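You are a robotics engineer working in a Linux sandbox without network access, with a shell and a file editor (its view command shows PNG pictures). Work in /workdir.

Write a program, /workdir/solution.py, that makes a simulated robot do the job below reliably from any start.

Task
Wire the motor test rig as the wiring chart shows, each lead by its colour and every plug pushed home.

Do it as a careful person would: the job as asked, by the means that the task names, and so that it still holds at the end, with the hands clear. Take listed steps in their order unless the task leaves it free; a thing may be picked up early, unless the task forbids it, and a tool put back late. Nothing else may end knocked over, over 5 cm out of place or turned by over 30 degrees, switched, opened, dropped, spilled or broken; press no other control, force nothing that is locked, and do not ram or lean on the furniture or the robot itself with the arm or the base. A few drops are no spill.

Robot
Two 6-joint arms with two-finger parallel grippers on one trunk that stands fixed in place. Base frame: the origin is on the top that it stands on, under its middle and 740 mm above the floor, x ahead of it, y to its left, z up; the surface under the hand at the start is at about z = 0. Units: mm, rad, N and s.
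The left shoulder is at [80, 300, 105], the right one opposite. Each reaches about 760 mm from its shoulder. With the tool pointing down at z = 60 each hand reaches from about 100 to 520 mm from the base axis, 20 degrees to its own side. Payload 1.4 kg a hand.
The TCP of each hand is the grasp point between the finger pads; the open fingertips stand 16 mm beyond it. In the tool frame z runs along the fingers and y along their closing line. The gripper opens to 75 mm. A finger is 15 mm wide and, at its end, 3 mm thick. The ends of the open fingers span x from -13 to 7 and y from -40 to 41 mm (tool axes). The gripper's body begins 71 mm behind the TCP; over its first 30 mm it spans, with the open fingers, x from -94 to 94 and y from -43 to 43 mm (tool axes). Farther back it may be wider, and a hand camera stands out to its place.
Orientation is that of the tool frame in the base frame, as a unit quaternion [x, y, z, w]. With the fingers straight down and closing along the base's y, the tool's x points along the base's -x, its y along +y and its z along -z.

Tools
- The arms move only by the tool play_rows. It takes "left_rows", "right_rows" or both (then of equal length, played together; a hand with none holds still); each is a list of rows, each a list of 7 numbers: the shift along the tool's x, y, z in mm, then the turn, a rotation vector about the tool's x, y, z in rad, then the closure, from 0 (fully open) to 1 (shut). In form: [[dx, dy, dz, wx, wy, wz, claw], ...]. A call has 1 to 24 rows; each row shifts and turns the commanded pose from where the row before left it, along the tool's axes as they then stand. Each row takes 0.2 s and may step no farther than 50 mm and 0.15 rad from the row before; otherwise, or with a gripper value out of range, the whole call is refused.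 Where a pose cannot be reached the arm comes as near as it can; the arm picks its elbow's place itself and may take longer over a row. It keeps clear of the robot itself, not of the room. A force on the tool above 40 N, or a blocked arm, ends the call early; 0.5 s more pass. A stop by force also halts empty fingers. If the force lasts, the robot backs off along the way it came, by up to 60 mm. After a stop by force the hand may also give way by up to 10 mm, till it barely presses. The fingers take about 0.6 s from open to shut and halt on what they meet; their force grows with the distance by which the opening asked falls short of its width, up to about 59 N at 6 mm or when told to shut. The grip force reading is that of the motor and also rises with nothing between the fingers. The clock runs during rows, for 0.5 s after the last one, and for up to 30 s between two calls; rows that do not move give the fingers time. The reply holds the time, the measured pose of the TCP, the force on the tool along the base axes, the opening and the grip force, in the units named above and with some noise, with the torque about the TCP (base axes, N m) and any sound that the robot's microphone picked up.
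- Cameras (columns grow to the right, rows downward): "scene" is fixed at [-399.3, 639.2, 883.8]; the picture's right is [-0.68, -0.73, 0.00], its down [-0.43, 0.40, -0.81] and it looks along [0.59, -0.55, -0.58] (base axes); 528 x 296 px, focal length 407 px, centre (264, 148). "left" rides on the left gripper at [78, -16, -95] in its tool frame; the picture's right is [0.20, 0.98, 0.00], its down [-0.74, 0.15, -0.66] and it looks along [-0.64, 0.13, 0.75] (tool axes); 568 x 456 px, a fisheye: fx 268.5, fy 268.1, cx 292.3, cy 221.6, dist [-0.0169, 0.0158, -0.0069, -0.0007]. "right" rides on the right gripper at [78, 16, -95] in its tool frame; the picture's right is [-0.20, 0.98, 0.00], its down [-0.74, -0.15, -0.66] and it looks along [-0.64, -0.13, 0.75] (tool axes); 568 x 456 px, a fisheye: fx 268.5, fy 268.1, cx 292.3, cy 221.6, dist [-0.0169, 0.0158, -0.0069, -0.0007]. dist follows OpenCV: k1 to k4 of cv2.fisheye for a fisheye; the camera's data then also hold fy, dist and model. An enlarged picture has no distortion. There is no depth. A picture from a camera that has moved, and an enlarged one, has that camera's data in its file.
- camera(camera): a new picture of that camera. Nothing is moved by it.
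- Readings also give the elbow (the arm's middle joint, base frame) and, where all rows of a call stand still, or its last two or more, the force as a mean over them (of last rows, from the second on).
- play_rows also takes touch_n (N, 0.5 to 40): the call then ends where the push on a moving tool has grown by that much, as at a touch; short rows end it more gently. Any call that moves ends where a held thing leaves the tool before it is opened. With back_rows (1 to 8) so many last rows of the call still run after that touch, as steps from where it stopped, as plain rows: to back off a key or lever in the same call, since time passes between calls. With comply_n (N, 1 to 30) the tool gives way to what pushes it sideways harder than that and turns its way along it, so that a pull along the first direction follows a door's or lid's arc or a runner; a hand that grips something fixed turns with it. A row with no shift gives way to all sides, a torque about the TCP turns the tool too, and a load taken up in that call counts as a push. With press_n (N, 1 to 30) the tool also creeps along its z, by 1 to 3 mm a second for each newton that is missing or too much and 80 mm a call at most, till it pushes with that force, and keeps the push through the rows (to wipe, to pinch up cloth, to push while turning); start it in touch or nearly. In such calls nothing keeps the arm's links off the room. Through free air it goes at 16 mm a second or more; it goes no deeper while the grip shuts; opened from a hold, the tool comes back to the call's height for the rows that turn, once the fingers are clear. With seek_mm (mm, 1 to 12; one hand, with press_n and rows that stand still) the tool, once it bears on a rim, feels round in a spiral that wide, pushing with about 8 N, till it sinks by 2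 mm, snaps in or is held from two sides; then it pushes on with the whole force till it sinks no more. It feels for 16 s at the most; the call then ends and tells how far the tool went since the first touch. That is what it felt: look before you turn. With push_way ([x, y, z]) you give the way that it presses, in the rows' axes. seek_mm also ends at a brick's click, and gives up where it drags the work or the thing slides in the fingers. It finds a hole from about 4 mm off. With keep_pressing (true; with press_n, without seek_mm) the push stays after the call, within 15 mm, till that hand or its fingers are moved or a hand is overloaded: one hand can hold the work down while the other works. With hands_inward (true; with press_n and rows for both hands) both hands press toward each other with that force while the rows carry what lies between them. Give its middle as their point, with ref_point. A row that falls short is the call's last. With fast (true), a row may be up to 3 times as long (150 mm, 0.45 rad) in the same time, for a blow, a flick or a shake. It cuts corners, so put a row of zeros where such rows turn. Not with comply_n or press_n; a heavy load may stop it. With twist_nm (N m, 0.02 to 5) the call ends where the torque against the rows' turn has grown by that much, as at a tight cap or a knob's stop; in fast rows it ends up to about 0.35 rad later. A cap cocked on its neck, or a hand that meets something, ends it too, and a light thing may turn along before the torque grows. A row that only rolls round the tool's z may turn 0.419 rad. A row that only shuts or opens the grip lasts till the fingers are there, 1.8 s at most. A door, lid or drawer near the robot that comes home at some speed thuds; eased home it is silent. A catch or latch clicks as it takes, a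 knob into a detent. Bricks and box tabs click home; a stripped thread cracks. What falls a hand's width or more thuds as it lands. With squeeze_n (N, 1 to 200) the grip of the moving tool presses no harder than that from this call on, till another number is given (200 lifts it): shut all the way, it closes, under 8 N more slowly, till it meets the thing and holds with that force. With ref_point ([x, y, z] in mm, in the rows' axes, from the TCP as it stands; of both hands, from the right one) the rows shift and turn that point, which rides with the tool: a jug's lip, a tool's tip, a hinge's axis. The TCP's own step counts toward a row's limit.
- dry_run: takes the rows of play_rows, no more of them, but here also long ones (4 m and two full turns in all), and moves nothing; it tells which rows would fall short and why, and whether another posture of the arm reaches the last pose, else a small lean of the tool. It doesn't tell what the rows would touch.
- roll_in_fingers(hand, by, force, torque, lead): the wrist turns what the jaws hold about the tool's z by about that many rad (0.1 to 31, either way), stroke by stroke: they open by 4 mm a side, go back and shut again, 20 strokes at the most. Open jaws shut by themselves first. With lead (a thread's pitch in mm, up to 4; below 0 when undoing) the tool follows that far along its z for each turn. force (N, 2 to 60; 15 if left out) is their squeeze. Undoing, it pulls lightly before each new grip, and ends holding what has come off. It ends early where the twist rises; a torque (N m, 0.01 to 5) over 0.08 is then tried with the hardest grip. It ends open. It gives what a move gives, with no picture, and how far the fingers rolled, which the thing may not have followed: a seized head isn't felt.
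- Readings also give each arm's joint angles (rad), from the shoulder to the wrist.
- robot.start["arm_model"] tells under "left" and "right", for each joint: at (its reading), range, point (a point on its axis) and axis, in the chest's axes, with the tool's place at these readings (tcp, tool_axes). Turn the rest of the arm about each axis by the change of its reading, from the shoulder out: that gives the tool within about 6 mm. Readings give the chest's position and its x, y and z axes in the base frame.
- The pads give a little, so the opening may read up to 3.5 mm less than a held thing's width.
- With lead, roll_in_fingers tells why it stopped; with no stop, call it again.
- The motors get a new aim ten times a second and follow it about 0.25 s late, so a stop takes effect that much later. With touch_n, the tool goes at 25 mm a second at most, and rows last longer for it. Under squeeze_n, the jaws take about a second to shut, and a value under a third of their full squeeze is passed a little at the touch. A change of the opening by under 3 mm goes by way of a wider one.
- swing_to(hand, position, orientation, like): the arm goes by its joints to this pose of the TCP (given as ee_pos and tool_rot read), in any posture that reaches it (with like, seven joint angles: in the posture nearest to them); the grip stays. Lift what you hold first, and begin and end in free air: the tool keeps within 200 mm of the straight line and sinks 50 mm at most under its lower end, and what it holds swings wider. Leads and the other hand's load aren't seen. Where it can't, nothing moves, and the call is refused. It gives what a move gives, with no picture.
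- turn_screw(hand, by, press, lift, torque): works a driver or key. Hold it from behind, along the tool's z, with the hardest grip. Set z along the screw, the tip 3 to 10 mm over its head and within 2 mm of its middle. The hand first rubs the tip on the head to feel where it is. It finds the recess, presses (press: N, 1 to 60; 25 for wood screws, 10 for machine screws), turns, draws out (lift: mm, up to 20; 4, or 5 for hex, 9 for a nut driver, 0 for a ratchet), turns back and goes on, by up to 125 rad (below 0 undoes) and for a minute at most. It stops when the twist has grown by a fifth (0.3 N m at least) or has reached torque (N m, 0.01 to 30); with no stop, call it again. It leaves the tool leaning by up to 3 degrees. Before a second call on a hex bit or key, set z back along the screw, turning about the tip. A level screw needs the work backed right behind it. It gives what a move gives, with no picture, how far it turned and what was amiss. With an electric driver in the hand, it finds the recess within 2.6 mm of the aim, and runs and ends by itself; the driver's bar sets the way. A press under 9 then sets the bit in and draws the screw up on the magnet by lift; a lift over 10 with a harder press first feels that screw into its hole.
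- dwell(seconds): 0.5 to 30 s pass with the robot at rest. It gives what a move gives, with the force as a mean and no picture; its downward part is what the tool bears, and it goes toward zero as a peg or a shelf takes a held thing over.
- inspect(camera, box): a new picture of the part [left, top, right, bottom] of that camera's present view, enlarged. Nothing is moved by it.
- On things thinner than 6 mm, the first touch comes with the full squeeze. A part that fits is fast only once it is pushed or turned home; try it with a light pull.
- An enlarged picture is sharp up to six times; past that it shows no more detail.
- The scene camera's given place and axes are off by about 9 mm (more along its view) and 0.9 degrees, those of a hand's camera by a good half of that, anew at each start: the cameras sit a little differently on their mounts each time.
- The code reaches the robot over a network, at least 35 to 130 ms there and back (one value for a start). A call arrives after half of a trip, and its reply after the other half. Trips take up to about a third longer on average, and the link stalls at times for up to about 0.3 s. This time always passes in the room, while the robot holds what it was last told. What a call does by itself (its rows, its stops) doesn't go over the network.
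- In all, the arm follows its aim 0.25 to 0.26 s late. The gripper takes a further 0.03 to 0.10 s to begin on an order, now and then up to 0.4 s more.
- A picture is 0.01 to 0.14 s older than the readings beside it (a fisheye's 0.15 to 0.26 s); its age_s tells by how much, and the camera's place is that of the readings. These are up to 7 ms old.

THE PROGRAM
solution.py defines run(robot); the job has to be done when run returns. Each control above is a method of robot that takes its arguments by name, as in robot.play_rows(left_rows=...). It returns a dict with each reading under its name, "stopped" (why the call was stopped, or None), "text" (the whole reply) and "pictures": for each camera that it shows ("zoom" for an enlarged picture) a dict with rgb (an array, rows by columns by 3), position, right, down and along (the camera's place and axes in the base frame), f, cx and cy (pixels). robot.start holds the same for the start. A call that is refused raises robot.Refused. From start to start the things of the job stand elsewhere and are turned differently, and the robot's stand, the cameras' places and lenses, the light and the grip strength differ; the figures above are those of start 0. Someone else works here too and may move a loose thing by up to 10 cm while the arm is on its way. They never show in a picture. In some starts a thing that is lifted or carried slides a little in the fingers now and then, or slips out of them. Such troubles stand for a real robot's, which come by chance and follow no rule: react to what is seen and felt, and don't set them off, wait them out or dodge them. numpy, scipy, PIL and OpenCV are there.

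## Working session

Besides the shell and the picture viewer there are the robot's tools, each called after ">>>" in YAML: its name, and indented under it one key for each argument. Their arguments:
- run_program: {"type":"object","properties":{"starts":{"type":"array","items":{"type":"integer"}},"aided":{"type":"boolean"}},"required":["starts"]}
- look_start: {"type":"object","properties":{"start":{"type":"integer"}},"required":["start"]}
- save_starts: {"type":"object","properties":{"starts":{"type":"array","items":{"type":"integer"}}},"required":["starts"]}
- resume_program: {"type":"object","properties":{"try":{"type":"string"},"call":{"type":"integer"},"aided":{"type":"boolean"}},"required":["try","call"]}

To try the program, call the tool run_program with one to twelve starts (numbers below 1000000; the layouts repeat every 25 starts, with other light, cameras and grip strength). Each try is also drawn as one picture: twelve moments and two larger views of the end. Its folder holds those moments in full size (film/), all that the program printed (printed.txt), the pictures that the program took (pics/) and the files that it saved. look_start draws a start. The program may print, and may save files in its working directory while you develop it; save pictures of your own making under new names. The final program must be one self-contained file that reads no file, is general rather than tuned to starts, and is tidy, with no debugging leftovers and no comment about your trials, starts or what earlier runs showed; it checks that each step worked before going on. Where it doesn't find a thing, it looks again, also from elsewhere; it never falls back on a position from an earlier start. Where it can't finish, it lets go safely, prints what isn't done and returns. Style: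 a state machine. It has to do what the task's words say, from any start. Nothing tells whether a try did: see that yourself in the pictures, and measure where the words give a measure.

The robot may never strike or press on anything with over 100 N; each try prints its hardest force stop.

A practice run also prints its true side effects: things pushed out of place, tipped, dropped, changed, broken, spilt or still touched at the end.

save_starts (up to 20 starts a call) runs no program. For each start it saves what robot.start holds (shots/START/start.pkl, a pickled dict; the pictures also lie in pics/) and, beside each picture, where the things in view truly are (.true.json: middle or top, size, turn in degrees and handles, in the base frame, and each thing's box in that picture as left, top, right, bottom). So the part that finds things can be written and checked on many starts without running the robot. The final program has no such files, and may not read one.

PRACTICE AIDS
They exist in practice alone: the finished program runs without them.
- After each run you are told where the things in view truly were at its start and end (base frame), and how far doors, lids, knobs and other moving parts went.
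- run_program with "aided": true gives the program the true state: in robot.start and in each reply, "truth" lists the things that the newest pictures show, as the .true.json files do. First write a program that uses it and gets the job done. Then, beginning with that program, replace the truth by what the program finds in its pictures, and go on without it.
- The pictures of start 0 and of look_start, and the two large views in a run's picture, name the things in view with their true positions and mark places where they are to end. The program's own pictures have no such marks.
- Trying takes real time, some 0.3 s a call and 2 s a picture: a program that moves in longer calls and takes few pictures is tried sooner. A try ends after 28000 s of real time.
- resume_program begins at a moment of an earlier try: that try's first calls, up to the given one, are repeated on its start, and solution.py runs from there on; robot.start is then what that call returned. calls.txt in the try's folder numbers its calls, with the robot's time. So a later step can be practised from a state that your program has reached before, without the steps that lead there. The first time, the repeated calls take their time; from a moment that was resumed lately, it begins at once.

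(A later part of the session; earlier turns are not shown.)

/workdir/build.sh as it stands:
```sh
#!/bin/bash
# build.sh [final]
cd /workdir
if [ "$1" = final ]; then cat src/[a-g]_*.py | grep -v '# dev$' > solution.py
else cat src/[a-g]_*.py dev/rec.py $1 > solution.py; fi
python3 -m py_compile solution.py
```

```bash
cd /workdir; for k in 4 11 7; do echo == $k; grep -v ' seen \| way \|options\| miss \|crossed' runs/016_start$k/notes.txt | cut -c1-200 | sed -n '12,140p' | grep -A40 'HOOK push' | head -70; done
```

```text
== 4
100 124s r HOOK push_again -0.6500000000000004 
107 132s r took [ 0.6  -1.29  1.29 -0.05 -0.33 -0.07] 9.8 
107 132s r push 7 short 0.6 [ 0.6  -1.29  1.29 -0.05 -0.33 -0.07] [-1.6, 1.5, 0.2] False 
108 135s r push 11 short -1.5 [-1.51 -1.74  0.18  0.23  0.13 -0.23] [-7.1, -0.2, -0.3] False 
109 137s r push 16 short -2.8 [-2.8  -1.75 -0.27  0.26  0.38 -0.34] [-8.8, -1.3, 0.7] False 
110 139s r push 20 short -3.7 [-3.69 -1.98 -0.75 -0.05  0.84 -0.54] [-20.3, 1.1, -0.2] False 
110 139s r pushed [-3.69 -1.98 -0.75 -0.05  0.84 -0.54] [-20.3, 1.1, -0.2] False 
116 148s r seated motor 3 [0.5 0. ] 0.74 208 
116 148s r HOOK gap -0.5 
122 155s r over -549.0797096637356 [311, 398, 322] 
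122 155s r STATE unplug blue motor 3 
125 160s r seated motor 3 [0.65 0.  ] 0.73 206 
132 168s r took [ 0.04 -0.2   1.12  0.07 -0.09  0.02] 9.8 
133 170s r pull 5 [ 3.52  0.78  1.78  0.53 -0.44  0.5 ] set() 
134 172s r pull 9 [11.82  0.44  2.3   0.45 -2.44  0.83] set() 
135 174s r STATE set_down blue motor 3 
135 174s r spot 13.2 [ -80.  -690.     6.2] 0 
138 179s r STATE let_go blue motor 3 
139 180s r STATE look_again blue motor 3 
139 180s r STATE overview blue motor 3 
146 188s r over -570.0 [308, 420, 344] 
146 188s r STATE choose blue motor 3 
146 188s r STATE approach blue controller B 
151 196s r hover [ -79.35 -384.97    6.89] 53 -6 0.99 0.95 234 314 [-0.08  0.23 -0.03] 
151 196s r STATE grasp blue controller B 
151 196s r past [0. 0. 0.] out 0 
156 201s r low [ 0.43 -0.12 -0.45] 0.84 37 184 err [-0.22  0.06 -3.29] 
158 204s r shut err [ 0.47 -0.64  0.21] 9.8 
158 204s r STATE lift blue controller B 
159 206s r STATE carry blue controller B 
160 209s r STATE check_grip blue controller B 
162 209s r in hand [-3.    0.    1.25  0.    0.    0.  ] 0.8 9.8 
162 209s r STATE line_up blue controller B 
166 214s r STATE push blue controller B 
167 215s r push 2 short 15.5 [15.52  0.83  0.07  0.21 -0.85  0.1 ] [-11.2, -0.3, 7.4] False 
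168 216s r push 4 short 15.4 [15.38  0.91 -0.29 -0.04 -0.35 -0.23] [-4.8, -0.1, 7.2] False 
169 218s r push 7 short 14.5 [14.51  1.31 -0.92 -0.26 -0.75 -0.3 ] [-8.8, 0.8, 6.0] False 
170 219s r push 10 short 7.8 [ 7.84  0.7  -1.68 -0.24  0.94  0.29] [-5.0, 0.5, -2.6] False 
171 221s r push 13 short 1.2 [ 1.25  1.21 -2.29 -0.07  0.94  0.11] [-14.0, -1.0, -0.8] True 
172 223s r pushed [ 0.07  1.51 -2.67 -0.18 -0.04  0.09] [-23.9, -0.6, 8.3] True 
173 228s r STATE release blue controller B 
--
181 234s r HOOK push_again -0.34999999999999964 
188 242s r took [ 0.02 -0.09  0.28  0.11  0.14 -0.2 ] 9.9 
188 242s r push 7 short 0.0 [ 0.02 -0.09  0.28  0.11  0.14 -0.2 ] [0.8, 0.1, 0.0] False 
189 244s r push 11 short -2.5 [-2.49  1.7  -0.86  0.59  0.5   0.17] [-7.9, -0.8, -1.5] False 
190 246s r push 16 short -3.6 [-3.61  2.22 -0.94  0.81  0.61  0.23] [-15.1, -2.5, 1.5] False 
191 249s r push 20 short -4.5 [-4.52  2.01 -1.78  0.67  1.22  0.3 ] [-21.7, -2.4, -0.8] False 
191 249s r pushed [-4.52  2.01 -1.78  0.67  1.22  0.3 ] [-21.7, -2.4, -0.8] False 
197 258s r seated controller B [0.35 0.  ] 0.76 417 
197 258s r HOOK gap -0.34999999999999964 
203 264s r over -406.50478154549745 [389, 378, 337] 
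203 264s r STATE unplug blue controller B 
206 269s r seated controller B [0.35 0.  ] 0.74 399 
213 277s r took [-0.35  1.23  0.87  0.45 -0.1  -0.1 ] 9.8 
214 279s r pull 5 [ 2.56 -0.07  2.13  0.24 -0.22 -0.63] set() 
215 281s r pull 9 [11.8   0.14  2.63  0.21 -2.12 -0.86] set() 
216 284s r STATE set_down blue controller B 
216 284s r spot 12.9 [ -80.  -390.     6.2] 0 
219 288s r STATE let_go blue controller B 
220 289s r STATE look_again blue controller B 
220 289s r STATE overview blue controller B 
227 297s r over -406.36651457261246 [410, 376, 365] 
227 297s r STATE choose blue controller B 
227 297s r STATE approach blue controller B 
232 304s r hover [ -80.37 -384.54    6.7 ] 24 -4 1.0 0.95 420 475 [-0.17  0.09  0.14] 
232 304s r STATE grasp blue controller B 
232 304s r past [0. 0. 0.] out 0 
237 310s r low [ 0.39  0.2  -0.4 ] 1.06 38 331 err [-0.21  0.83 -3.16] 
239 312s r shut err [0.28 0.13 0.73] 9.8 
== 11
83 103s r HOOK push_again -0.5 
90 111s r took [ 0.01 -0.56  0.45  0.14 -0.04  0.13] 9.9 
90 111s r push 7 short 0.0 [ 0.01 -0.56  0.45  0.14 -0.04  0.13] [-3.1, 0.3, -0.7] False 
91 114s r push 11 short -1.7 [-1.69 -0.66 -0.71  0.21  0.07 -0.09] [-6.4, 0.7, 1.5] False 
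92 116s r push 16 short -2.7 [-2.67 -1.24 -1.17  0.21  0.31 -0.09] [-16.5, 1.2, 0.5] False 
93 118s r push 20 short -4.1 [-4.09 -1.25 -2.18  0.13  0.78 -0.22] [-11.6, 1.4, 3.3] False 
93 118s r pushed [-4.09 -1.25 -2.18  0.13  0.78 -0.22] [-11.6, 1.4, 3.3] False 
99 127s r seated motor 3 [-0.1  0. ] 0.73 206 
99 127s r HOOK gap 0.09999999999999964 
105 134s r over -556.3434844064398 [292, 376, 311] 
105 134s r STATE unplug blue motor 3 
108 140s r seated motor 3 [-0.1  0. ] 0.72 214 
115 148s r took [-0.34  0.11 -0.28 -0.15 -0.01  0.  ] 9.9 
116 150s r pull 5 [ 2.8   0.99  1.17 -0.18 -0.15  0.11] set() 
117 152s r pull 9 [13.7   0.86  1.24 -0.26 -2.26  0.32] {'pop'} 
118 155s r STATE set_down blue motor 3 
118 155s r spot 7.2 [ -80.  -690.     6.2] 0 
121 159s r STATE let_go blue motor 3 
122 161s r STATE look_again blue motor 3 
122 161s r STATE overview blue motor 3 
129 169s r over -576.4098806361748 [302, 398, 332] 
129 169s r STATE choose blue motor 3 
129 169s r STATE approach blue motor 3 
134 175s r hover [ -80.75 -697.03    7.4 ] -28 -4 0.99 0.95 127 128 [-0.16  0.55  0.86] 
134 175s r STATE grasp blue motor 3 
134 175s r past [0. 0. 0.] out 0 
139 180s r low [ 2.01 -0.28 -0.64] 0.93 40 113 err [ 1.43 -1.6  -4.09] 
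141 183s r shut err [-0.08 -0.    0.54] 9.9 
141 183s r STATE lift blue motor 3 
142 185s r STATE carry blue motor 3 
143 188s r STATE check_grip blue motor 3 
145 188s r in hand [ 0.   0.  -0.5  0.   0.   0. ] 0.85 9.9 
145 188s r STATE line_up blue motor 3 
150 193s r STATE push blue motor 3 
151 194s r push 2 short 11.9 [11.89 -0.22  0.58 -0.05 -0.15 -0.07] [-2.9, -0.1, -0.8] False 
152 196s r push 4 short 8.8 [ 8.75  0.08  0.28 -0.04  0.46 -0.07] [-3.5, 0.7, -1.7] False 
153 197s r push 7 short 4.2 [ 4.25 -0.09  0.08 -0.07  0.82  0.04] [-3.9, -0.2, -2.1] False 
154 199s r push 10 short 0.6 [ 0.57 -0.87 -0.53  0.08  0.46 -0.04] [-7.2, -0.5, 2.6] False 
155 201s r push 13 short -4.3 [-4.27 -0.17 -1.43 -0.1   0.96 -0.21] [-12.4, 1.9, -3.0] True 
156 203s r pushed [-4.86 -0.56 -1.77 -0.1   1.32 -0.21] [-12.1, 0.1, -4.6] True 
157 207s r STATE release blue motor 3 
--
165 213s r HOOK push_again -0.1999999999999993 
172 221s r took [-0.11 -0.62  0.33  0.03 -0.24  0.  ] 9.9 
172 221s r push 7 short -0.1 [-0.11 -0.62  0.33  0.03 -0.24  0.  ] [-0.1, -0.7, 0.5] False 
173 224s r push 11 short -2.1 [-2.13 -1.61 -0.59 -0.33  0.37  0.02] [-7.4, 0.4, 5.4] False 
174 226s r push 16 short -3.2 [-3.22 -1.9  -1.2  -0.41  0.37 -0.12] [-18.0, 0.7, 1.4] False 
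175 228s r push 20 short -4.4 [-4.35 -1.81 -2.   -0.3   0.95 -0.08] [-15.2, 1.4, 4.7] False 
175 228s r pushed [-4.35 -1.81 -2.   -0.3   0.95 -0.08] [-15.2, 1.4, 4.7] False 
181 237s r seated motor 3 [0.5 0. ] 0.73 208 
181 237s r HOOK gap -0.5 
187 244s r over -530.0 [339, 387, 313] 
187 244s r STATE unplug blue motor 3 
190 248s r seated motor 3 [0.5 0. ] 0.75 217 
197 256s r took [-0.23  0.7   0.33  0.14  0.16  0.06] 9.9 
198 258s r pull 5 [3.07 0.59 1.6  0.25 0.27 0.09] set() 
199 260s r pull 9 [ 48.53  -5.58  16.01  -1.21 -10.84   0.46] {'pop'} 
200 263s r STATE set_down blue motor 3 
200 263s r spot 7.2 [ -80.  -700.     6.2] 0 
203 267s r STATE let_go blue motor 3 
204 269s r STATE look_again blue motor 3 
204 269s r STATE overview blue motor 3 
211 277s r over -581.3149720533411 [309, 389, 332] 
211 277s r STATE choose blue motor 3 
211 277s r STATE approach blue motor 3 
216 285s r hover [ -81.16 -706.94    7.6 ] -28 -3 0.99 0.95 127 123 [-1.34  0.91  2.08] 
216 285s r STATE grasp blue motor 3 
216 285s r past [0. 0. 0.] out 0 
221 290s r low [ 1.55 -0.01 -0.85] 0.9 38 108 err [ 1.29 -2.08 -3.4 ] 
223 293s r shut err [-0.2  -0.4   0.06] 9.9 
== 7
81 103s r HOOK push_again -0.1999999999999993 
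88 111s r took [-0.8  -0.3   0.37 -0.08  0.15 -0.1 ] 9.9 
88 111s r push 7 short -0.8 [-0.8  -0.3   0.37 -0.08  0.15 -0.1 ] [-0.1, -0.2, -0.3] False 
89 114s r push 11 short -3.3 [-3.31 -1.52 -0.49 -0.04  0.86 -0.21] [-4.3, -2.5, 1.4] False 
90 116s r push 16 short -4.1 [-4.11 -2.02 -1.09 -0.23  1.07 -0.38] [-13.0, -0.1, 1.0] False 
91 118s r push 20 short -5.5 [-5.49 -2.39 -1.14 -0.2   1.21 -0.49] [-16.0, -1.4, 6.8] False 
91 118s r pushed [-5.49 -2.39 -1.14 -0.2   1.21 -0.49] [-16.0, -1.4, 6.8] False 
97 128s r seated motor 2 [0.2 0.5] 0.71 255 
97 128s r HOOK gap -0.1999999999999993 
103 135s r over -490.7750648657083 [362, 345, 280] 
103 135s r STATE unplug green motor 2 
106 140s r seated motor 2 [0.2 0.5] 0.7 246 
113 149s r took [ 0.18 -0.79  0.69 -0.69  0.07  0.06] 9.9 
114 151s r pull 5 [ 3.68  0.56  1.65  0.1  -0.18  0.63] set() 
115 153s r pull 9 [41.19 -9.28 11.55 -1.95 -9.44  1.93] {'pop'} 
116 155s r STATE set_down green motor 2 
116 155s r spot 10.3 [ -80.  -520.     6.2] 0 
119 161s r STATE let_go green motor 2 
120 162s r STATE look_again green motor 2 
120 162s r STATE overview green motor 2 
127 170s r over -459.3758307025061 [404, 386, 312] 
127 170s r STATE choose green motor 2 
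127 170s r STATE approach green motor 2 
132 177s r hover [ -78.8  -518.56    6.76] 5 -6 1.0 0.95 369 403 [ 0.07 -0.   -0.04] 
132 177s r STATE grasp green motor 2 
132 177s r past [0. 0. 0.] out 0 
137 182s r low [ 1.12 -0.3  -0.6 ] 0.96 47 264 err [ 1.21 -0.17 -3.4 ] 
139 185s r shut err [ 0.37 -0.67  0.48] 9.9 
139 185s r STATE lift green motor 2 
140 188s r STATE carry green motor 2 
141 191s r STATE check_grip green motor 2 
143 191s r in hand [-0.04  0.    0.89 -0.   -1.   -0.  ] 0.87 9.9 
143 191s r STATE line_up green motor 2 
147 196s r STATE push green motor 2 
148 197s r push 2 short 12.2 [12.24 -1.19  0.29  0.11  0.09  0.08] [-0.2, -1.1, 0.7] False 
149 198s r push 4 short 10.2 [10.22 -0.05 -0.44  0.25  0.45  0.01] [-2.2, 1.0, -0.2] False 
150 200s r push 7 short 5.0 [ 5.04 -0.1  -0.41 -0.04  0.91 -0.57] [-6.3, 1.3, -1.5] False 
151 201s r push 10 short 2.1 [ 2.08 -0.65 -0.46 -0.1   0.89 -0.35] [-6.5, 0.0, 2.5] False 
152 203s r push 13 short -3.0 [-2.99 -0.67 -1.08 -0.13  1.14 -0.6 ] [-10.9, 1.2, -1.4] True 
153 205s r pushed [-3.69 -1.36 -1.33 -0.13  1.24 -0.61] [-13.3, -1.0, 3.5] True 
154 209s r STATE release green motor 2 
--
162 215s r HOOK push_again -0.1999999999999993 
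169 223s r took [ 0.29  0.44 -0.8   0.02 -0.06  0.09] 9.9 
169 223s r push 7 short 0.3 [ 0.29  0.44 -0.8   0.02 -0.06  0.09] [2.0, 0.2, 0.5] False 
170 226s r push 11 short -2.0 [-2.03 -0.74 -1.67 -0.36  0.52 -0.24] [-8.7, 1.8, -1.9] False 
171 228s r push 16 short -3.1 [-3.13 -1.23 -2.13 -0.56  0.88 -0.41] [-14.9, 1.5, -3.3] False 
172 231s r push 20 short -4.4 [-4.36 -1.49 -2.85 -0.42  1.24 -0.5 ] [-18.5, 2.8, -1.6] False 
172 231s r pushed [-4.36 -1.49 -2.85 -0.42  1.24 -0.5 ] [-18.5, 2.8, -1.6] False 
178 240s r seated motor 2 [0.2 0.5] 0.72 243 
178 240s r HOOK gap -0.1999999999999993 
184 247s r over -490.99446153464476 [361, 349, 284] 
184 247s r STATE unplug green motor 2 
187 251s r seated motor 2 [0.2 0.5] 0.7 251 
194 259s r took [-0.65  0.27  0.31  0.18  0.13  0.02] 9.9 
195 262s r pull 5 [ 3.21  1.84  1.1   0.81 -0.07  0.31] set() 
196 264s r pull 9 [43.4  -9.02 12.17 -1.91 -9.95  1.43] {'pop'} 
197 266s r STATE set_down green motor 2 
197 266s r spot 10.4 [ -80.  -670.     6.2] 0 
200 271s r STATE let_go green motor 2 
201 272s r STATE look_again green motor 2 
201 272s r STATE overview green motor 2 
208 281s r over -568.8938035071149 [292, 380, 306] 
208 281s r STATE choose green motor 2 
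208 281s r STATE approach green controller C 
213 290s r hover [ -54.72 -459.14    5.59] 29 0 0.98 0.95 374 455 [0.03 0.03 0.04] 
213 290s r STATE grasp green controller C 
213 290s r past [-3.39  6.12  0.  ] out 0 
218 296s r low [ 0.62 -0.22  0.  ] 1.0 55 334 err [ 0.3  -0.43 -2.77] 
220 299s r shut err [ 0.   -1.33 -0.09] 9.9 
```

```bash
cd /workdir; ./build.sh; mkdir -p old/src_v22; cp src/*.py old/src_v22/
```

```text
(no output)
```

>>> run_program:
  starts: [0,1,2,3,4,5,6,7,8,9,10,11]
  aided: true

```text
start 0: the program ran to its end; ended at 1265 s after 907 calls; force stops 1, the hardest at 50 N; side effects: none; picture: runs/017_start0/film.png
truly, at the start (base frame, mm): red lead middle [291.0, 144.0, 4.0]; red plug middle [415.0, 137.0, 6.0], turned -107.0 degrees; red plug middle [396.0, 80.0, 6.0], turned -109.0 degrees; black lead middle [224.0, 207.0, 3.0]; black plug middle [335.0, 275.0, 6.0], turned -69.0 degrees; black plug middle [341.0, 216.0, 6.0], turned -70.0 degrees; orange lead middle [252.0, -19.0, 4.0]; orange plug middle [327.0, 34.0, 6.0], turned -74.0 degrees; orange plug middle [343.0, -24.0, 6.0], turned -76.0 degrees; yellow lead middle [247.0, -370.0, 4.0]; yellow plug middle [355.0, -356.0, 6.0], turned -96.0 degrees; yellow plug middle [357.0, -408.0, 6.0], turned -98.0 degrees; blue lead middle [244.0, -95.0, 5.0]; blue plug middle [359.0, -104.0, 6.0], turned -107.0 degrees; blue plug middle [348.0, -161.0, 6.0], turned -109.0 degrees; green lead middle [260.0, -315.0, 3.0]
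truly, at the end (base frame, mm): red lead middle [340.0, 114.0, 22.0]; red plug middle [434.0, 245.0, 46.0], turned -89.0 degrees; red plug middle [434.0, -21.0, 46.0], turned -90.0 degrees; black lead middle [338.0, 67.0, 25.0]; black plug middle [434.0, 205.0, 46.0], turned -90.0 degrees; black plug middle [434.0, -61.0, 46.0], turned -91.0 degrees; orange lead middle [348.0, 81.0, 29.0]; orange plug middle [430.0, 118.0, 46.0], turned -90.0 degrees; orange plug middle [430.0, 27.0, 46.0], turned -90.0 degrees; yellow lead middle [343.0, -227.0, 23.0]; yellow plug middle [434.0, -127.0, 46.0], turned -90.0 degrees; yellow plug middle [434.0, -325.0, 46.0], turned -90.0 degrees; blue lead middle [344.0, -266.0, 21.0]; blue plug middle [434.0, -167.0, 46.0], turned -90.0 degrees; blue plug middle [433.0, -405.0, 46.0], turned -90.0 degrees; green lead middle [356.0, -260.0, 23.0]

start 1: the program ran to its end; ended at 1121 s after 861 calls; force stops 0; side effects: none; picture: runs/017_start1/film.png
truly, at the start (base frame, mm): red lead middle [262.0, 30.0, 4.0]; red plug middle [377.0, 59.0, 6.0], turned 108.0 degrees; red plug middle [375.0, 3.0, 6.0], turned 72.0 degrees; black lead middle [225.0, 147.0, 3.0]; black plug middle [348.0, 162.0, 6.0], turned -97.0 degrees; black plug middle [341.0, 102.0, 6.0], turned -97.0 degrees; orange lead middle [331.0, -61.0, 3.0]; orange plug middle [415.0, -90.0, 6.0], turned -131.0 degrees; orange plug middle [382.0, -141.0, 6.0], turned -128.0 degrees; yellow lead middle [310.0, -431.0, 4.0]; yellow plug middle [421.0, -405.0, 6.0], turned -92.0 degrees; yellow plug middle [421.0, -465.0, 6.0], turned -91.0 degrees; blue lead middle [242.0, -289.0, 3.0]; blue plug middle [339.0, -217.0, 6.0], turned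 -66.0 degrees; blue plug middle [358.0, -273.0, 6.0], turned -69.0 degrees; green lead middle [245.0, -373.0, 3.0]
truly, at the end (base frame, mm): red lead middle [363.0, 12.0, 29.0]; red plug middle [434.0, 145.0, 46.0], turned 90.0 degrees; red plug middle [434.0, -121.0, 46.0], turned 90.0 degrees; black lead middle [338.0, -29.0, 23.0]; black plug middle [434.0, 105.0, 46.0], turned -90.0 degrees; black plug middle [434.0, -161.0, 46.0], turned -90.0 degrees; orange lead middle [351.0, -39.0, 25.0]; orange plug middle [430.0, 17.0, 46.0], turned -89.0 degrees; orange plug middle [429.0, -78.0, 47.0], turned -75.0 degrees; yellow lead middle [344.0, -344.0, 29.0]; yellow plug middle [434.0, -227.0, 46.0], turned -90.0 degrees; yellow plug middle [434.0, -425.0, 46.0], turned -90.0 degrees; blue lead middle [338.0, -386.0, 24.0]; blue plug middle [434.0, -267.0, 46.0], turned -90.0 degrees; blue plug middle [434.0, -505.0, 46.0], turned -90.0 degrees; green lead middle [343.0, -384.0, 19.0]
Not done: the orange lead is not in controller IN.

start 2: the program ran to its end; ended at 1259 s after 961 calls; force stops 0; side effects: none; picture: runs/017_start2/film.png
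truly, at the start (base frame, mm): red lead middle [277.0, -16.0, 3.0]; red plug middle [400.0, 2.0, 6.0], turned -96.0 degrees; red plug middle [394.0, -58.0, 6.0], turned -96.0 degrees; black lead middle [223.0, 160.0, 3.0]; black plug middle [347.0, 175.0, 6.0], turned -97.0 degrees; black plug middle [340.0, 116.0, 6.0], turned -97.0 degrees; orange lead middle [253.0, -146.0, 4.0]; orange plug middle [336.0, -99.0, 6.0], turned -76.0 degrees; orange plug middle [339.0, -153.0, 7.0], turned -73.0 degrees; yellow lead middle [285.0, -506.0, 3.0]; yellow plug middle [384.0, -449.0, 6.0], turned -75.0 degrees; yellow plug middle [399.0, -507.0, 6.0], turned -75.0 degrees; blue lead middle [300.0, -217.0, 4.0]; blue plug middle [417.0, -217.0, 6.0], turned -102.0 degrees; blue plug middle [406.0, -275.0, 6.0], turned -105.0 degrees; green lead middle [255.0, -333.0, 3.0]
truly, at the end (base frame, mm): red lead middle [344.0, 5.0, 20.0]; red plug middle [434.0, 145.0, 46.0], turned -90.0 degrees; red plug middle [434.0, -121.0, 46.0], turned -90.0 degrees; black lead middle [349.0, -34.0, 28.0]; black plug middle [434.0, 105.0, 46.0], turned -90.0 degrees; black plug middle [434.0, -161.0, 46.0], turned -91.0 degrees; orange lead middle [353.0, -36.0, 26.0]; orange plug middle [430.0, -73.0, 45.0], turned -90.0 degrees; yellow lead middle [337.0, -326.0, 23.0]; yellow plug middle [434.0, -227.0, 46.0], turned -90.0 degrees; yellow plug middle [434.0, -425.0, 46.0], turned -90.0 degrees; blue lead middle [340.0, -373.0, 25.0]; blue plug middle [434.0, -267.0, 46.0], turned -90.0 degrees; blue plug middle [433.0, -505.0, 46.0], turned -90.0 degrees; green lead middle [344.0, -373.0, 21.0]; green plug middle [434.0, -307.0, 46.0], turned -90.0 degrees

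start 3: the program ran to its end; ended at 830 s after 645 calls; force stops 0; side effects: none; picture: runs/017_start3/film.png
truly, at the start (base frame, mm): red lead middle [230.0, 101.0, 3.0]; red plug middle [348.0, 137.0, 6.0], turned -87.0 degrees; red plug middle [352.0, 77.0, 6.0], turned -87.0 degrees; black lead middle [299.0, 179.0, 3.0]; black plug middle [416.0, 197.0, 6.0], turned -86.0 degrees; black plug middle [420.0, 137.0, 6.0], turned -86.0 degrees; orange lead middle [249.0, -8.0, 3.0]; orange plug middle [340.0, 6.0, 6.0], turned -100.0 degrees; orange plug middle [329.0, -53.0, 6.0], turned -100.0 degrees; yellow lead middle [197.0, -332.0, 3.0]; yellow plug middle [311.0, -321.0, 6.0], turned -100.0 degrees; yellow plug middle [301.0, -380.0, 6.0], turned -100.0 degrees; blue lead middle [331.0, -77.0, 6.0]; blue plug middle [416.0, 7.0, 6.0], turned -95.0 degrees; blue plug middle [411.0, -53.0, 6.0], turned -95.0 degrees; green lead middle [272.0, -162.0, 3.0]
truly, at the end (base frame, mm): red lead middle [337.0, 111.0, 24.0]; red plug middle [434.0, 245.0, 46.0], turned -90.0 degrees; red plug middle [434.0, -21.0, 46.0], turned -90.0 degrees; black lead middle [344.0, 79.0, 24.0]; black plug middle [434.0, 205.0, 46.0], turned -89.0 degrees; black plug middle [434.0, -61.0, 46.0], turned -90.0 degrees; orange lead middle [346.0, 76.0, 36.0]; orange plug middle [430.0, 117.0, 46.0], turned -90.0 degrees; orange plug middle [430.0, 27.0, 46.0], turned -90.0 degrees; yellow lead middle [337.0, -225.0, 23.0]; yellow plug middle [434.0, -127.0, 46.0], turned -90.0 degrees; yellow plug middle [434.0, -325.0, 46.0], turned -90.0 degrees; blue lead middle [359.0, -291.0, 31.0]; blue plug middle [434.0, -167.0, 46.0], turned -90.0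 degrees; blue plug middle [434.0, -405.0, 46.0], turned -91.0 degrees; green lead middle [343.0, -297.0, 25.0]

start 4: the program ran to its end; ended at 1025 s after 821 calls; force stops 0; side effects: none; picture: runs/017_start4/film.png
truly, at the start (base frame, mm): red lead middle [195.0, 58.0, 3.0]; red plug middle [318.0, 80.0, 6.0], turned -94.0 degrees; red plug middle [314.0, 20.0, 6.0], turned -94.0 degrees; black lead middle [288.0, 238.0, 3.0]; black plug middle [413.0, 223.0, 6.0], turned -114.0 degrees; black plug middle [389.0, 168.0, 6.0], turned -114.0 degrees; orange lead middle [298.0, -56.0, 3.0]; orange plug middle [386.0, -33.0, 6.0], turned -95.0 degrees; orange plug middle [381.0, -93.0, 6.0], turned -95.0 degrees; yellow lead middle [248.0, -407.0, 3.0]; yellow plug middle [360.0, -384.0, 6.0], turned -94.0 degrees; yellow plug middle [357.0, -444.0, 6.0], turned -94.0 degrees; blue lead middle [288.0, -132.0, 3.0]; blue plug middle [408.0, -141.0, 6.0], turned -109.0 degrees; blue plug middle [388.0, -198.0, 6.0], turned -109.0 degrees; green lead middle [231.0, -221.0, 3.0]
truly, at the end (base frame, mm): red lead middle [338.0, 63.0, 23.0]; red plug middle [434.0, 195.0, 46.0], turned -90.0 degrees; red plug middle [434.0, -71.0, 46.0], turned -90.0 degrees; black lead middle [337.0, 18.0, 24.0]; black plug middle [434.0, 155.0, 46.0], turned -89.0 degrees; black plug middle [434.0, -111.0, 46.0], turned -90.0 degrees; orange lead middle [407.0, -38.0, 39.0]; orange plug middle [434.0, 60.0, 8.0], turned -22.0 degrees; orange plug middle [430.0, -23.0, 46.0], turned -90.0 degrees; yellow lead middle [345.0, -284.0, 23.0]; yellow plug middle [434.0, -177.0, 46.0], turned -90.0 degrees; yellow plug middle [434.0, -375.0,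 46.0], turned -90.0 degrees; blue lead middle [338.0, -331.0, 23.0]; blue plug middle [434.0, -217.0, 46.0], turned -90.0 degrees; blue plug middle [434.0, -455.0, 46.0], turned -91.0 degrees; green lead middle [337.0, -338.0, 26.0]
Not done: the orange plug in tester OUT was not seen to be home.

start 5: the program ran to its end; ended at 895 s after 740 calls; force stops 0; side effects: none; picture: runs/017_start5/film.png
truly, at the start (base frame, mm): red lead middle [221.0, 125.0, 3.0]; red plug middle [345.0, 111.0, 6.0], turned -110.0 degrees; red plug middle [324.0, 55.0, 6.0], turned -110.0 degrees; black lead middle [208.0, 270.0, 3.0]; black plug middle [323.0, 224.0, 6.0], turned -126.0 degrees; black plug middle [288.0, 175.0, 6.0], turned -126.0 degrees; orange lead middle [288.0, 19.0, 3.0]; orange plug middle [378.0, 3.0, 6.0], turned -119.0 degrees; orange plug middle [349.0, -49.0, 6.0], turned -119.0 degrees; yellow lead middle [243.0, -387.0, 3.0]; yellow plug middle [351.0, -350.0, 6.0], turned -86.0 degrees; yellow plug middle [355.0, -410.0, 6.0], turned -86.0 degrees; blue lead middle [270.0, -135.0, 3.0]; blue plug middle [381.0, -91.0, 6.0], turned -83.0 degrees; blue plug middle [388.0, -151.0, 6.0], turned -83.0 degrees; green lead middle [271.0, -293.0, 3.0]
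truly, at the end (base frame, mm): red lead middle [338.0, 113.0, 24.0]; red plug middle [434.0, 245.0, 46.0], turned -89.0 degrees; red plug middle [434.0, -21.0, 46.0], turned -90.0 degrees; black lead middle [344.0, 96.0, 30.0]; black plug middle [434.0, 205.0, 46.0], turned -90.0 degrees; black plug middle [433.0, -61.0, 46.0], turned -91.0 degrees; orange lead middle [350.0, 63.0, 26.0]; orange plug middle [430.0, 118.0, 46.0], turned -90.0 degrees; orange plug middle [430.0, 26.0, 46.0], turned -87.0 degrees; yellow lead middle [342.0, -245.0, 26.0]; yellow plug middle [434.0, -127.0, 46.0], turned -90.0 degrees; yellow plug middle [434.0, -325.0, 46.0], turned -90.0 degrees; blue lead middle [340.0, -277.0, 25.0]; blue plug middle [434.0, -167.0, 46.0], turned -90.0 degrees; blue plug middle [434.0, -405.0, 46.0], turned -91.0 degrees; green lead middle [340.0, -277.0, 23.0]

start 6: the program ran to its end; ended at 905 s after 689 calls; force stops 0; side effects: none; picture: runs/017_start6/film.png
truly, at the start (base frame, mm): red lead middle [280.0, 114.0, 3.0]; red plug middle [404.0, 116.0, 6.0], turned -103.0 degrees; red plug middle [391.0, 58.0, 6.0], turned -103.0 degrees; black lead middle [230.0, 235.0, 3.0]; black plug middle [355.0, 240.0, 6.0], turned -102.0 degrees; black plug middle [342.0, 181.0, 6.0], turned -102.0 degrees; orange lead middle [300.0, -71.0, 3.0]; orange plug middle [357.0, 1.0, 6.0], turned -58.0 degrees; orange plug middle [389.0, -50.0, 6.0], turned -58.0 degrees; yellow lead middle [297.0, -315.0, 3.0]; yellow plug middle [411.0, -306.0, 6.0], turned -101.0 degrees; yellow plug middle [400.0, -365.0, 6.0], turned -101.0 degrees; blue lead middle [301.0, -156.0, 3.0]; blue plug middle [404.0, -96.0, 6.0], turned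 -74.0 degrees; blue plug middle [420.0, -153.0, 6.0], turned -74.0 degrees; green lead middle [286.0, -239.0, 3.0]
truly, at the end (base frame, mm): red lead middle [342.0, 104.0, 23.0]; red plug middle [434.0, 245.0, 46.0], turned -90.0 degrees; red plug middle [434.0, -21.0, 46.0], turned -90.0 degrees; black lead middle [337.0, 73.0, 24.0]; black plug middle [434.0, 205.0, 46.0], turned -90.0 degrees; black plug middle [434.0, -61.0, 46.0], turned -91.0 degrees; orange lead middle [349.0, 67.0, 26.0]; orange plug middle [430.0, 117.0, 46.0], turned -90.0 degrees; orange plug middle [430.0, 27.0, 46.0], turned -90.0 degrees; yellow lead middle [340.0, -231.0, 22.0]; yellow plug middle [434.0, -127.0, 46.0], turned -90.0 degrees; yellow plug middle [434.0, -325.0, 46.0], turned -90.0 degrees; blue lead middle [338.0, -286.0, 24.0]; blue plug middle [434.0, -167.0, 46.0], turned -90.0 degrees; blue plug middle [434.0, -405.0, 46.0], turned -90.0 degrees; green lead middle [343.0, -285.0, 19.0]

start 7: the program ran to its end; ended at 1096 s after 886 calls; force stops 0; side effects: none; picture: runs/017_start7/film.png
truly, at the start (base frame, mm): red lead middle [241.0, -57.0, 3.0]; red plug middle [326.0, 34.0, 6.0], turned -57.0 degrees; red plug middle [358.0, -17.0, 6.0], turned -57.0 degrees; black lead middle [279.0, 71.0, 3.0]; black plug middle [383.0, 139.0, 6.0], turned -71.0 degrees; black plug middle [403.0, 82.0, 6.0], turned -71.0 degrees; orange lead middle [253.0, -128.0, 6.0]; orange plug middle [335.0, -96.0, 6.0], turned -90.0 degrees; orange plug middle [343.0, -155.0, 6.0], turned -89.0 degrees; yellow lead middle [248.0, -395.0, 5.0]; yellow plug middle [355.0, -423.0, 6.0], turned -122.0 degrees; yellow plug middle [331.0,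 -477.0, 6.0], turned -119.0 degrees; blue lead middle [297.0, -153.0, 3.0]; blue plug middle [417.0, -167.0, 6.0], turned -111.0 degrees; blue plug middle [392.0, -222.0, 6.0], turned -105.0 degrees; green lead middle [309.0, -335.0, 4.0]
truly, at the end (base frame, mm): red lead middle [337.0, 12.0, 24.0]; red plug middle [434.0, 145.0, 46.0], turned -89.0 degrees; red plug middle [434.0, -121.0, 46.0], turned -90.0 degrees; black lead middle [341.0, -26.0, 22.0]; black plug middle [434.0, 105.0, 46.0], turned -90.0 degrees; black plug middle [434.0, -161.0, 46.0], turned -90.0 degrees; orange lead middle [348.0, -50.0, 29.0]; orange plug middle [429.0, 13.0, 46.0], turned -74.0 degrees; orange plug middle [429.0, -77.0, 46.0], turned -78.0 degrees; yellow lead middle [344.0, -337.0, 26.0]; yellow plug middle [434.0, -227.0, 46.0], turned -90.0 degrees; yellow plug middle [434.0, -425.0, 46.0], turned -90.0 degrees; blue lead middle [338.0, -381.0, 24.0]; blue plug middle [434.0, -267.0, 46.0], turned -90.0 degrees; blue plug middle [434.0, -505.0, 46.0], turned -90.0 degrees; green lead middle [338.0, -386.0, 23.0]
Not done: the orange lead is not in tester OUT.
Not done: the orange lead is not in controller IN.

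start 8: the program ran to its end; ended at 1086 s after 871 calls; force stops 0; side effects: none; picture: runs/017_start8/film.png
truly, at the start (base frame, mm): red lead middle [224.0, 123.0, 3.0]; red plug middle [347.0, 102.0, 6.0], turned -115.0 degrees; red plug middle [321.0, 47.0, 6.0], turned -115.0 degrees; black lead middle [253.0, 200.0, 3.0]; black plug middle [377.0, 203.0, 6.0], turned -101.0 degrees; black plug middle [365.0, 144.0, 6.0], turned -101.0 degrees; orange lead middle [294.0, -60.0, 3.0]; orange plug middle [381.0, -30.0, 6.0], turned -90.0 degrees; orange plug middle [380.0, -90.0, 6.0], turned -90.0 degrees; yellow lead middle [289.0, -435.0, 3.0]; yellow plug middle [382.0, -368.0, 6.0], turned -70.0 degrees; yellow plug middle [403.0, -425.0, 6.0], turned -70.0 degrees; blue lead middle [292.0, -186.0, 3.0]; blue plug middle [400.0, -133.0, 6.0], turned -79.0 degrees; blue plug middle [409.0, -193.0, 6.0], turned -78.0 degrees; green lead middle [205.0, -235.0, 4.0]
truly, at the end (base frame, mm): red lead middle [339.0, 66.0, 25.0]; red plug middle [434.0, 195.0, 46.0], turned -90.0 degrees; red plug middle [434.0, -71.0, 46.0], turned -90.0 degrees; black lead middle [339.0, 36.0, 25.0]; black plug middle [434.0, 155.0, 46.0], turned -89.0 degrees; black plug middle [433.0, -111.0, 46.0], turned -90.0 degrees; orange lead middle [349.0, 17.0, 26.0]; orange plug middle [430.0, 68.0, 46.0], turned -90.0 degrees; orange plug middle [430.0, -23.0, 46.0], turned -90.0 degrees; yellow lead middle [346.0, -303.0, 31.0]; yellow plug middle [433.0, -177.0, 46.0], turned -89.0 degrees; yellow plug middle [434.0, -375.0, 46.0], turned -89.0 degrees; blue lead middle [338.0, -337.0, 25.0]; blue plug middle [434.0, -217.0, 46.0], turned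 -89.0 degrees; blue plug middle [434.0, -455.0, 46.0], turned -90.0 degrees; green lead middle [338.0, -331.0, 24.0]

start 9: the program ran to its end; ended at 713 s after 577 calls; force stops 0; side effects: none; picture: runs/017_start9/film.png
truly, at the start (base frame, mm): red lead middle [263.0, 195.0, 3.0]; red plug middle [373.0, 253.0, 6.0], turned -76.0 degrees; red plug middle [388.0, 194.0, 6.0], turned -76.0 degrees; black lead middle [255.0, 329.0, 3.0]; black plug middle [376.0, 359.0, 6.0], turned -90.0 degrees; black plug middle [376.0, 299.0, 6.0], turned -90.0 degrees; orange lead middle [282.0, 63.0, 3.0]; orange plug middle [364.0, 104.0, 6.0], turned -83.0 degrees; orange plug middle [371.0, 44.0, 6.0], turned -83.0 degrees; yellow lead middle [269.0, -232.0, 3.0]; yellow plug middle [380.0, -203.0, 6.0], turned -90.0 degrees; yellow plug middle [380.0, -263.0, 6.0], turned -90.0 degrees; blue lead middle [280.0, -41.0, 3.0]; blue plug middle [395.0, -9.0, 6.0], turned -89.0 degrees; blue plug middle [396.0, -69.0, 6.0], turned -89.0 degrees; green lead middle [241.0, -152.0, 3.0]
truly, at the end (base frame, mm): red lead middle [343.0, 208.0, 24.0]; red plug middle [434.0, 345.0, 46.0], turned -90.0 degrees; red plug middle [434.0, 79.0, 46.0], turned -90.0 degrees; black lead middle [337.0, 177.0, 25.0]; black plug middle [434.0, 305.0, 46.0], turned -90.0 degrees; black plug middle [434.0, 39.0, 46.0], turned -90.0 degrees; orange lead middle [348.0, 172.0, 27.0]; orange plug middle [430.0, 217.0, 46.0], turned -89.0 degrees; orange plug middle [430.0, 127.0, 46.0], turned -90.0 degrees; yellow lead middle [341.0, -140.0, 29.0]; yellow plug middle [434.0, -27.0, 46.0], turned -90.0 degrees; yellow plug middle [434.0, -225.0, 46.0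], turned -90.0 degrees; blue lead middle [337.0, -180.0, 27.0]; blue plug middle [434.0, -67.0, 46.0], turned -90.0 degrees; blue plug middle [434.0, -305.0, 46.0], turned -91.0 degrees; green lead middle [338.0, -189.0, 24.0]

start 10: the program ran to its end; ended at 814 s after 651 calls; force stops 4, the hardest at 50 N; side effects: none; picture: runs/017_start10/film.png
truly, at the start (base frame, mm): red lead middle [283.0, 3.0, 3.0]; red plug middle [399.0, 49.0, 6.0], turned -82.0 degrees; red plug middle [407.0, -10.0, 6.0], turned -82.0 degrees; black lead middle [200.0, 124.0, 3.0]; black plug middle [325.0, 125.0, 6.0], turned -104.0 degrees; black plug middle [310.0, 66.0, 6.0], turned -104.0 degrees; orange lead middle [284.0, -101.0, 3.0]; orange plug middle [373.0, -79.0, 6.0], turned -95.0 degrees; orange plug middle [368.0, -138.0, 6.0], turned -95.0 degrees; yellow lead middle [300.0, -507.0, 3.0]; yellow plug middle [407.0, -468.0, 6.0], turned -85.0 degrees; yellow plug middle [412.0, -528.0, 6.0], turned -85.0 degrees; blue lead middle [225.0, -214.0, 3.0]; blue plug middle [341.0, -186.0, 6.0], turned -91.0 degrees; blue plug middle [340.0, -246.0, 6.0], turned -91.0 degrees; green lead middle [268.0, -293.0, 3.0]
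truly, at the end (base frame, mm): red lead middle [344.0, -5.0, 27.0]; red plug middle [433.0, 145.0, 46.0], turned -89.0 degrees; red plug middle [434.0, -121.0, 46.0], turned -90.0 degrees; black lead middle [337.0, -27.0, 24.0]; black plug middle [434.0, 105.0, 46.0], turned -90.0 degrees; black plug middle [433.0, -161.0, 46.0], turned -90.0 degrees; orange lead middle [351.0, -44.0, 30.0]; orange plug middle [430.0, 17.0, 46.0], turned -89.0 degrees; orange plug middle [430.0, -73.0, 46.0], turned -90.0 degrees; yellow lead middle [337.0, -326.0, 23.0]; yellow plug middle [434.0, -227.0, 46.0], turned -90.0 degrees; yellow plug middle [434.0, -425.0, 46.0], turned -90.0 degrees; blue lead middle [338.0, -387.0, 26.0]; blue plug middle [434.0, -267.0, 46.0], turned -90.0 degrees; blue plug middle [434.0, -505.0, 46.0], turned -90.0 degrees; green lead middle [341.0, -383.0, 22.0]

start 11: the program ran to its end; ended at 901 s after 709 calls; force stops 0; side effects: none; picture: runs/017_start11/film.png
truly, at the start (base frame, mm): red lead middle [202.0, 82.0, 3.0]; red plug middle [288.0, 172.0, 6.0], turned -57.0 degrees; red plug middle [320.0, 122.0, 6.0], turned -57.0 degrees; black lead middle [297.0, 216.0, 3.0]; black plug middle [412.0, 259.0, 6.0], turned -80.0 degrees; black plug middle [422.0, 200.0, 6.0], turned -80.0 degrees; orange lead middle [315.0, 45.0, 3.0]; orange plug middle [405.0, 59.0, 6.0], turned -100.0 degrees; orange plug middle [394.0, 0.0, 6.0], turned -100.0 degrees; yellow lead middle [237.0, -344.0, 3.0]; yellow plug middle [327.0, -273.0, 6.0], turned -67.0 degrees; yellow plug middle [350.0, -328.0, 6.0], turned -67.0 degrees; blue lead middle [233.0, -63.0, 3.0]; blue plug middle [353.0, -54.0, 6.0], turned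 -101.0 degrees; blue plug middle [341.0, -113.0, 6.0], turned -101.0 degrees; green lead middle [290.0, -177.0, 3.0]
truly, at the end (base frame, mm): red lead middle [340.0, 166.0, 24.0]; red plug middle [434.0, 295.0, 46.0], turned -90.0 degrees; red plug middle [434.0, 29.0, 46.0], turned -89.0 degrees; black lead middle [353.0, 111.0, 53.0]; black plug middle [434.0, 255.0, 46.0], turned -89.0 degrees; black plug middle [434.0, -11.0, 46.0], turned -90.0 degrees; orange lead middle [349.0, 124.0, 24.0]; orange plug middle [430.0, 167.0, 46.0], turned -90.0 degrees; orange plug middle [430.0, 77.0, 46.0], turned -90.0 degrees; yellow lead middle [345.0, -190.0, 25.0]; yellow plug middle [434.0, -77.0, 46.0], turned -90.0 degrees; yellow plug middle [434.0, -275.0, 46.0], turned -90.0 degrees; blue lead middle [338.0, -232.0, 25.0]; blue plug middle [434.0, -117.0, 46.0], turned -90.0 degrees; blue plug middle [434.0, -355.0, 46.0], turned -90.0 degrees; green lead middle [346.0, -227.0, 21.0]
```

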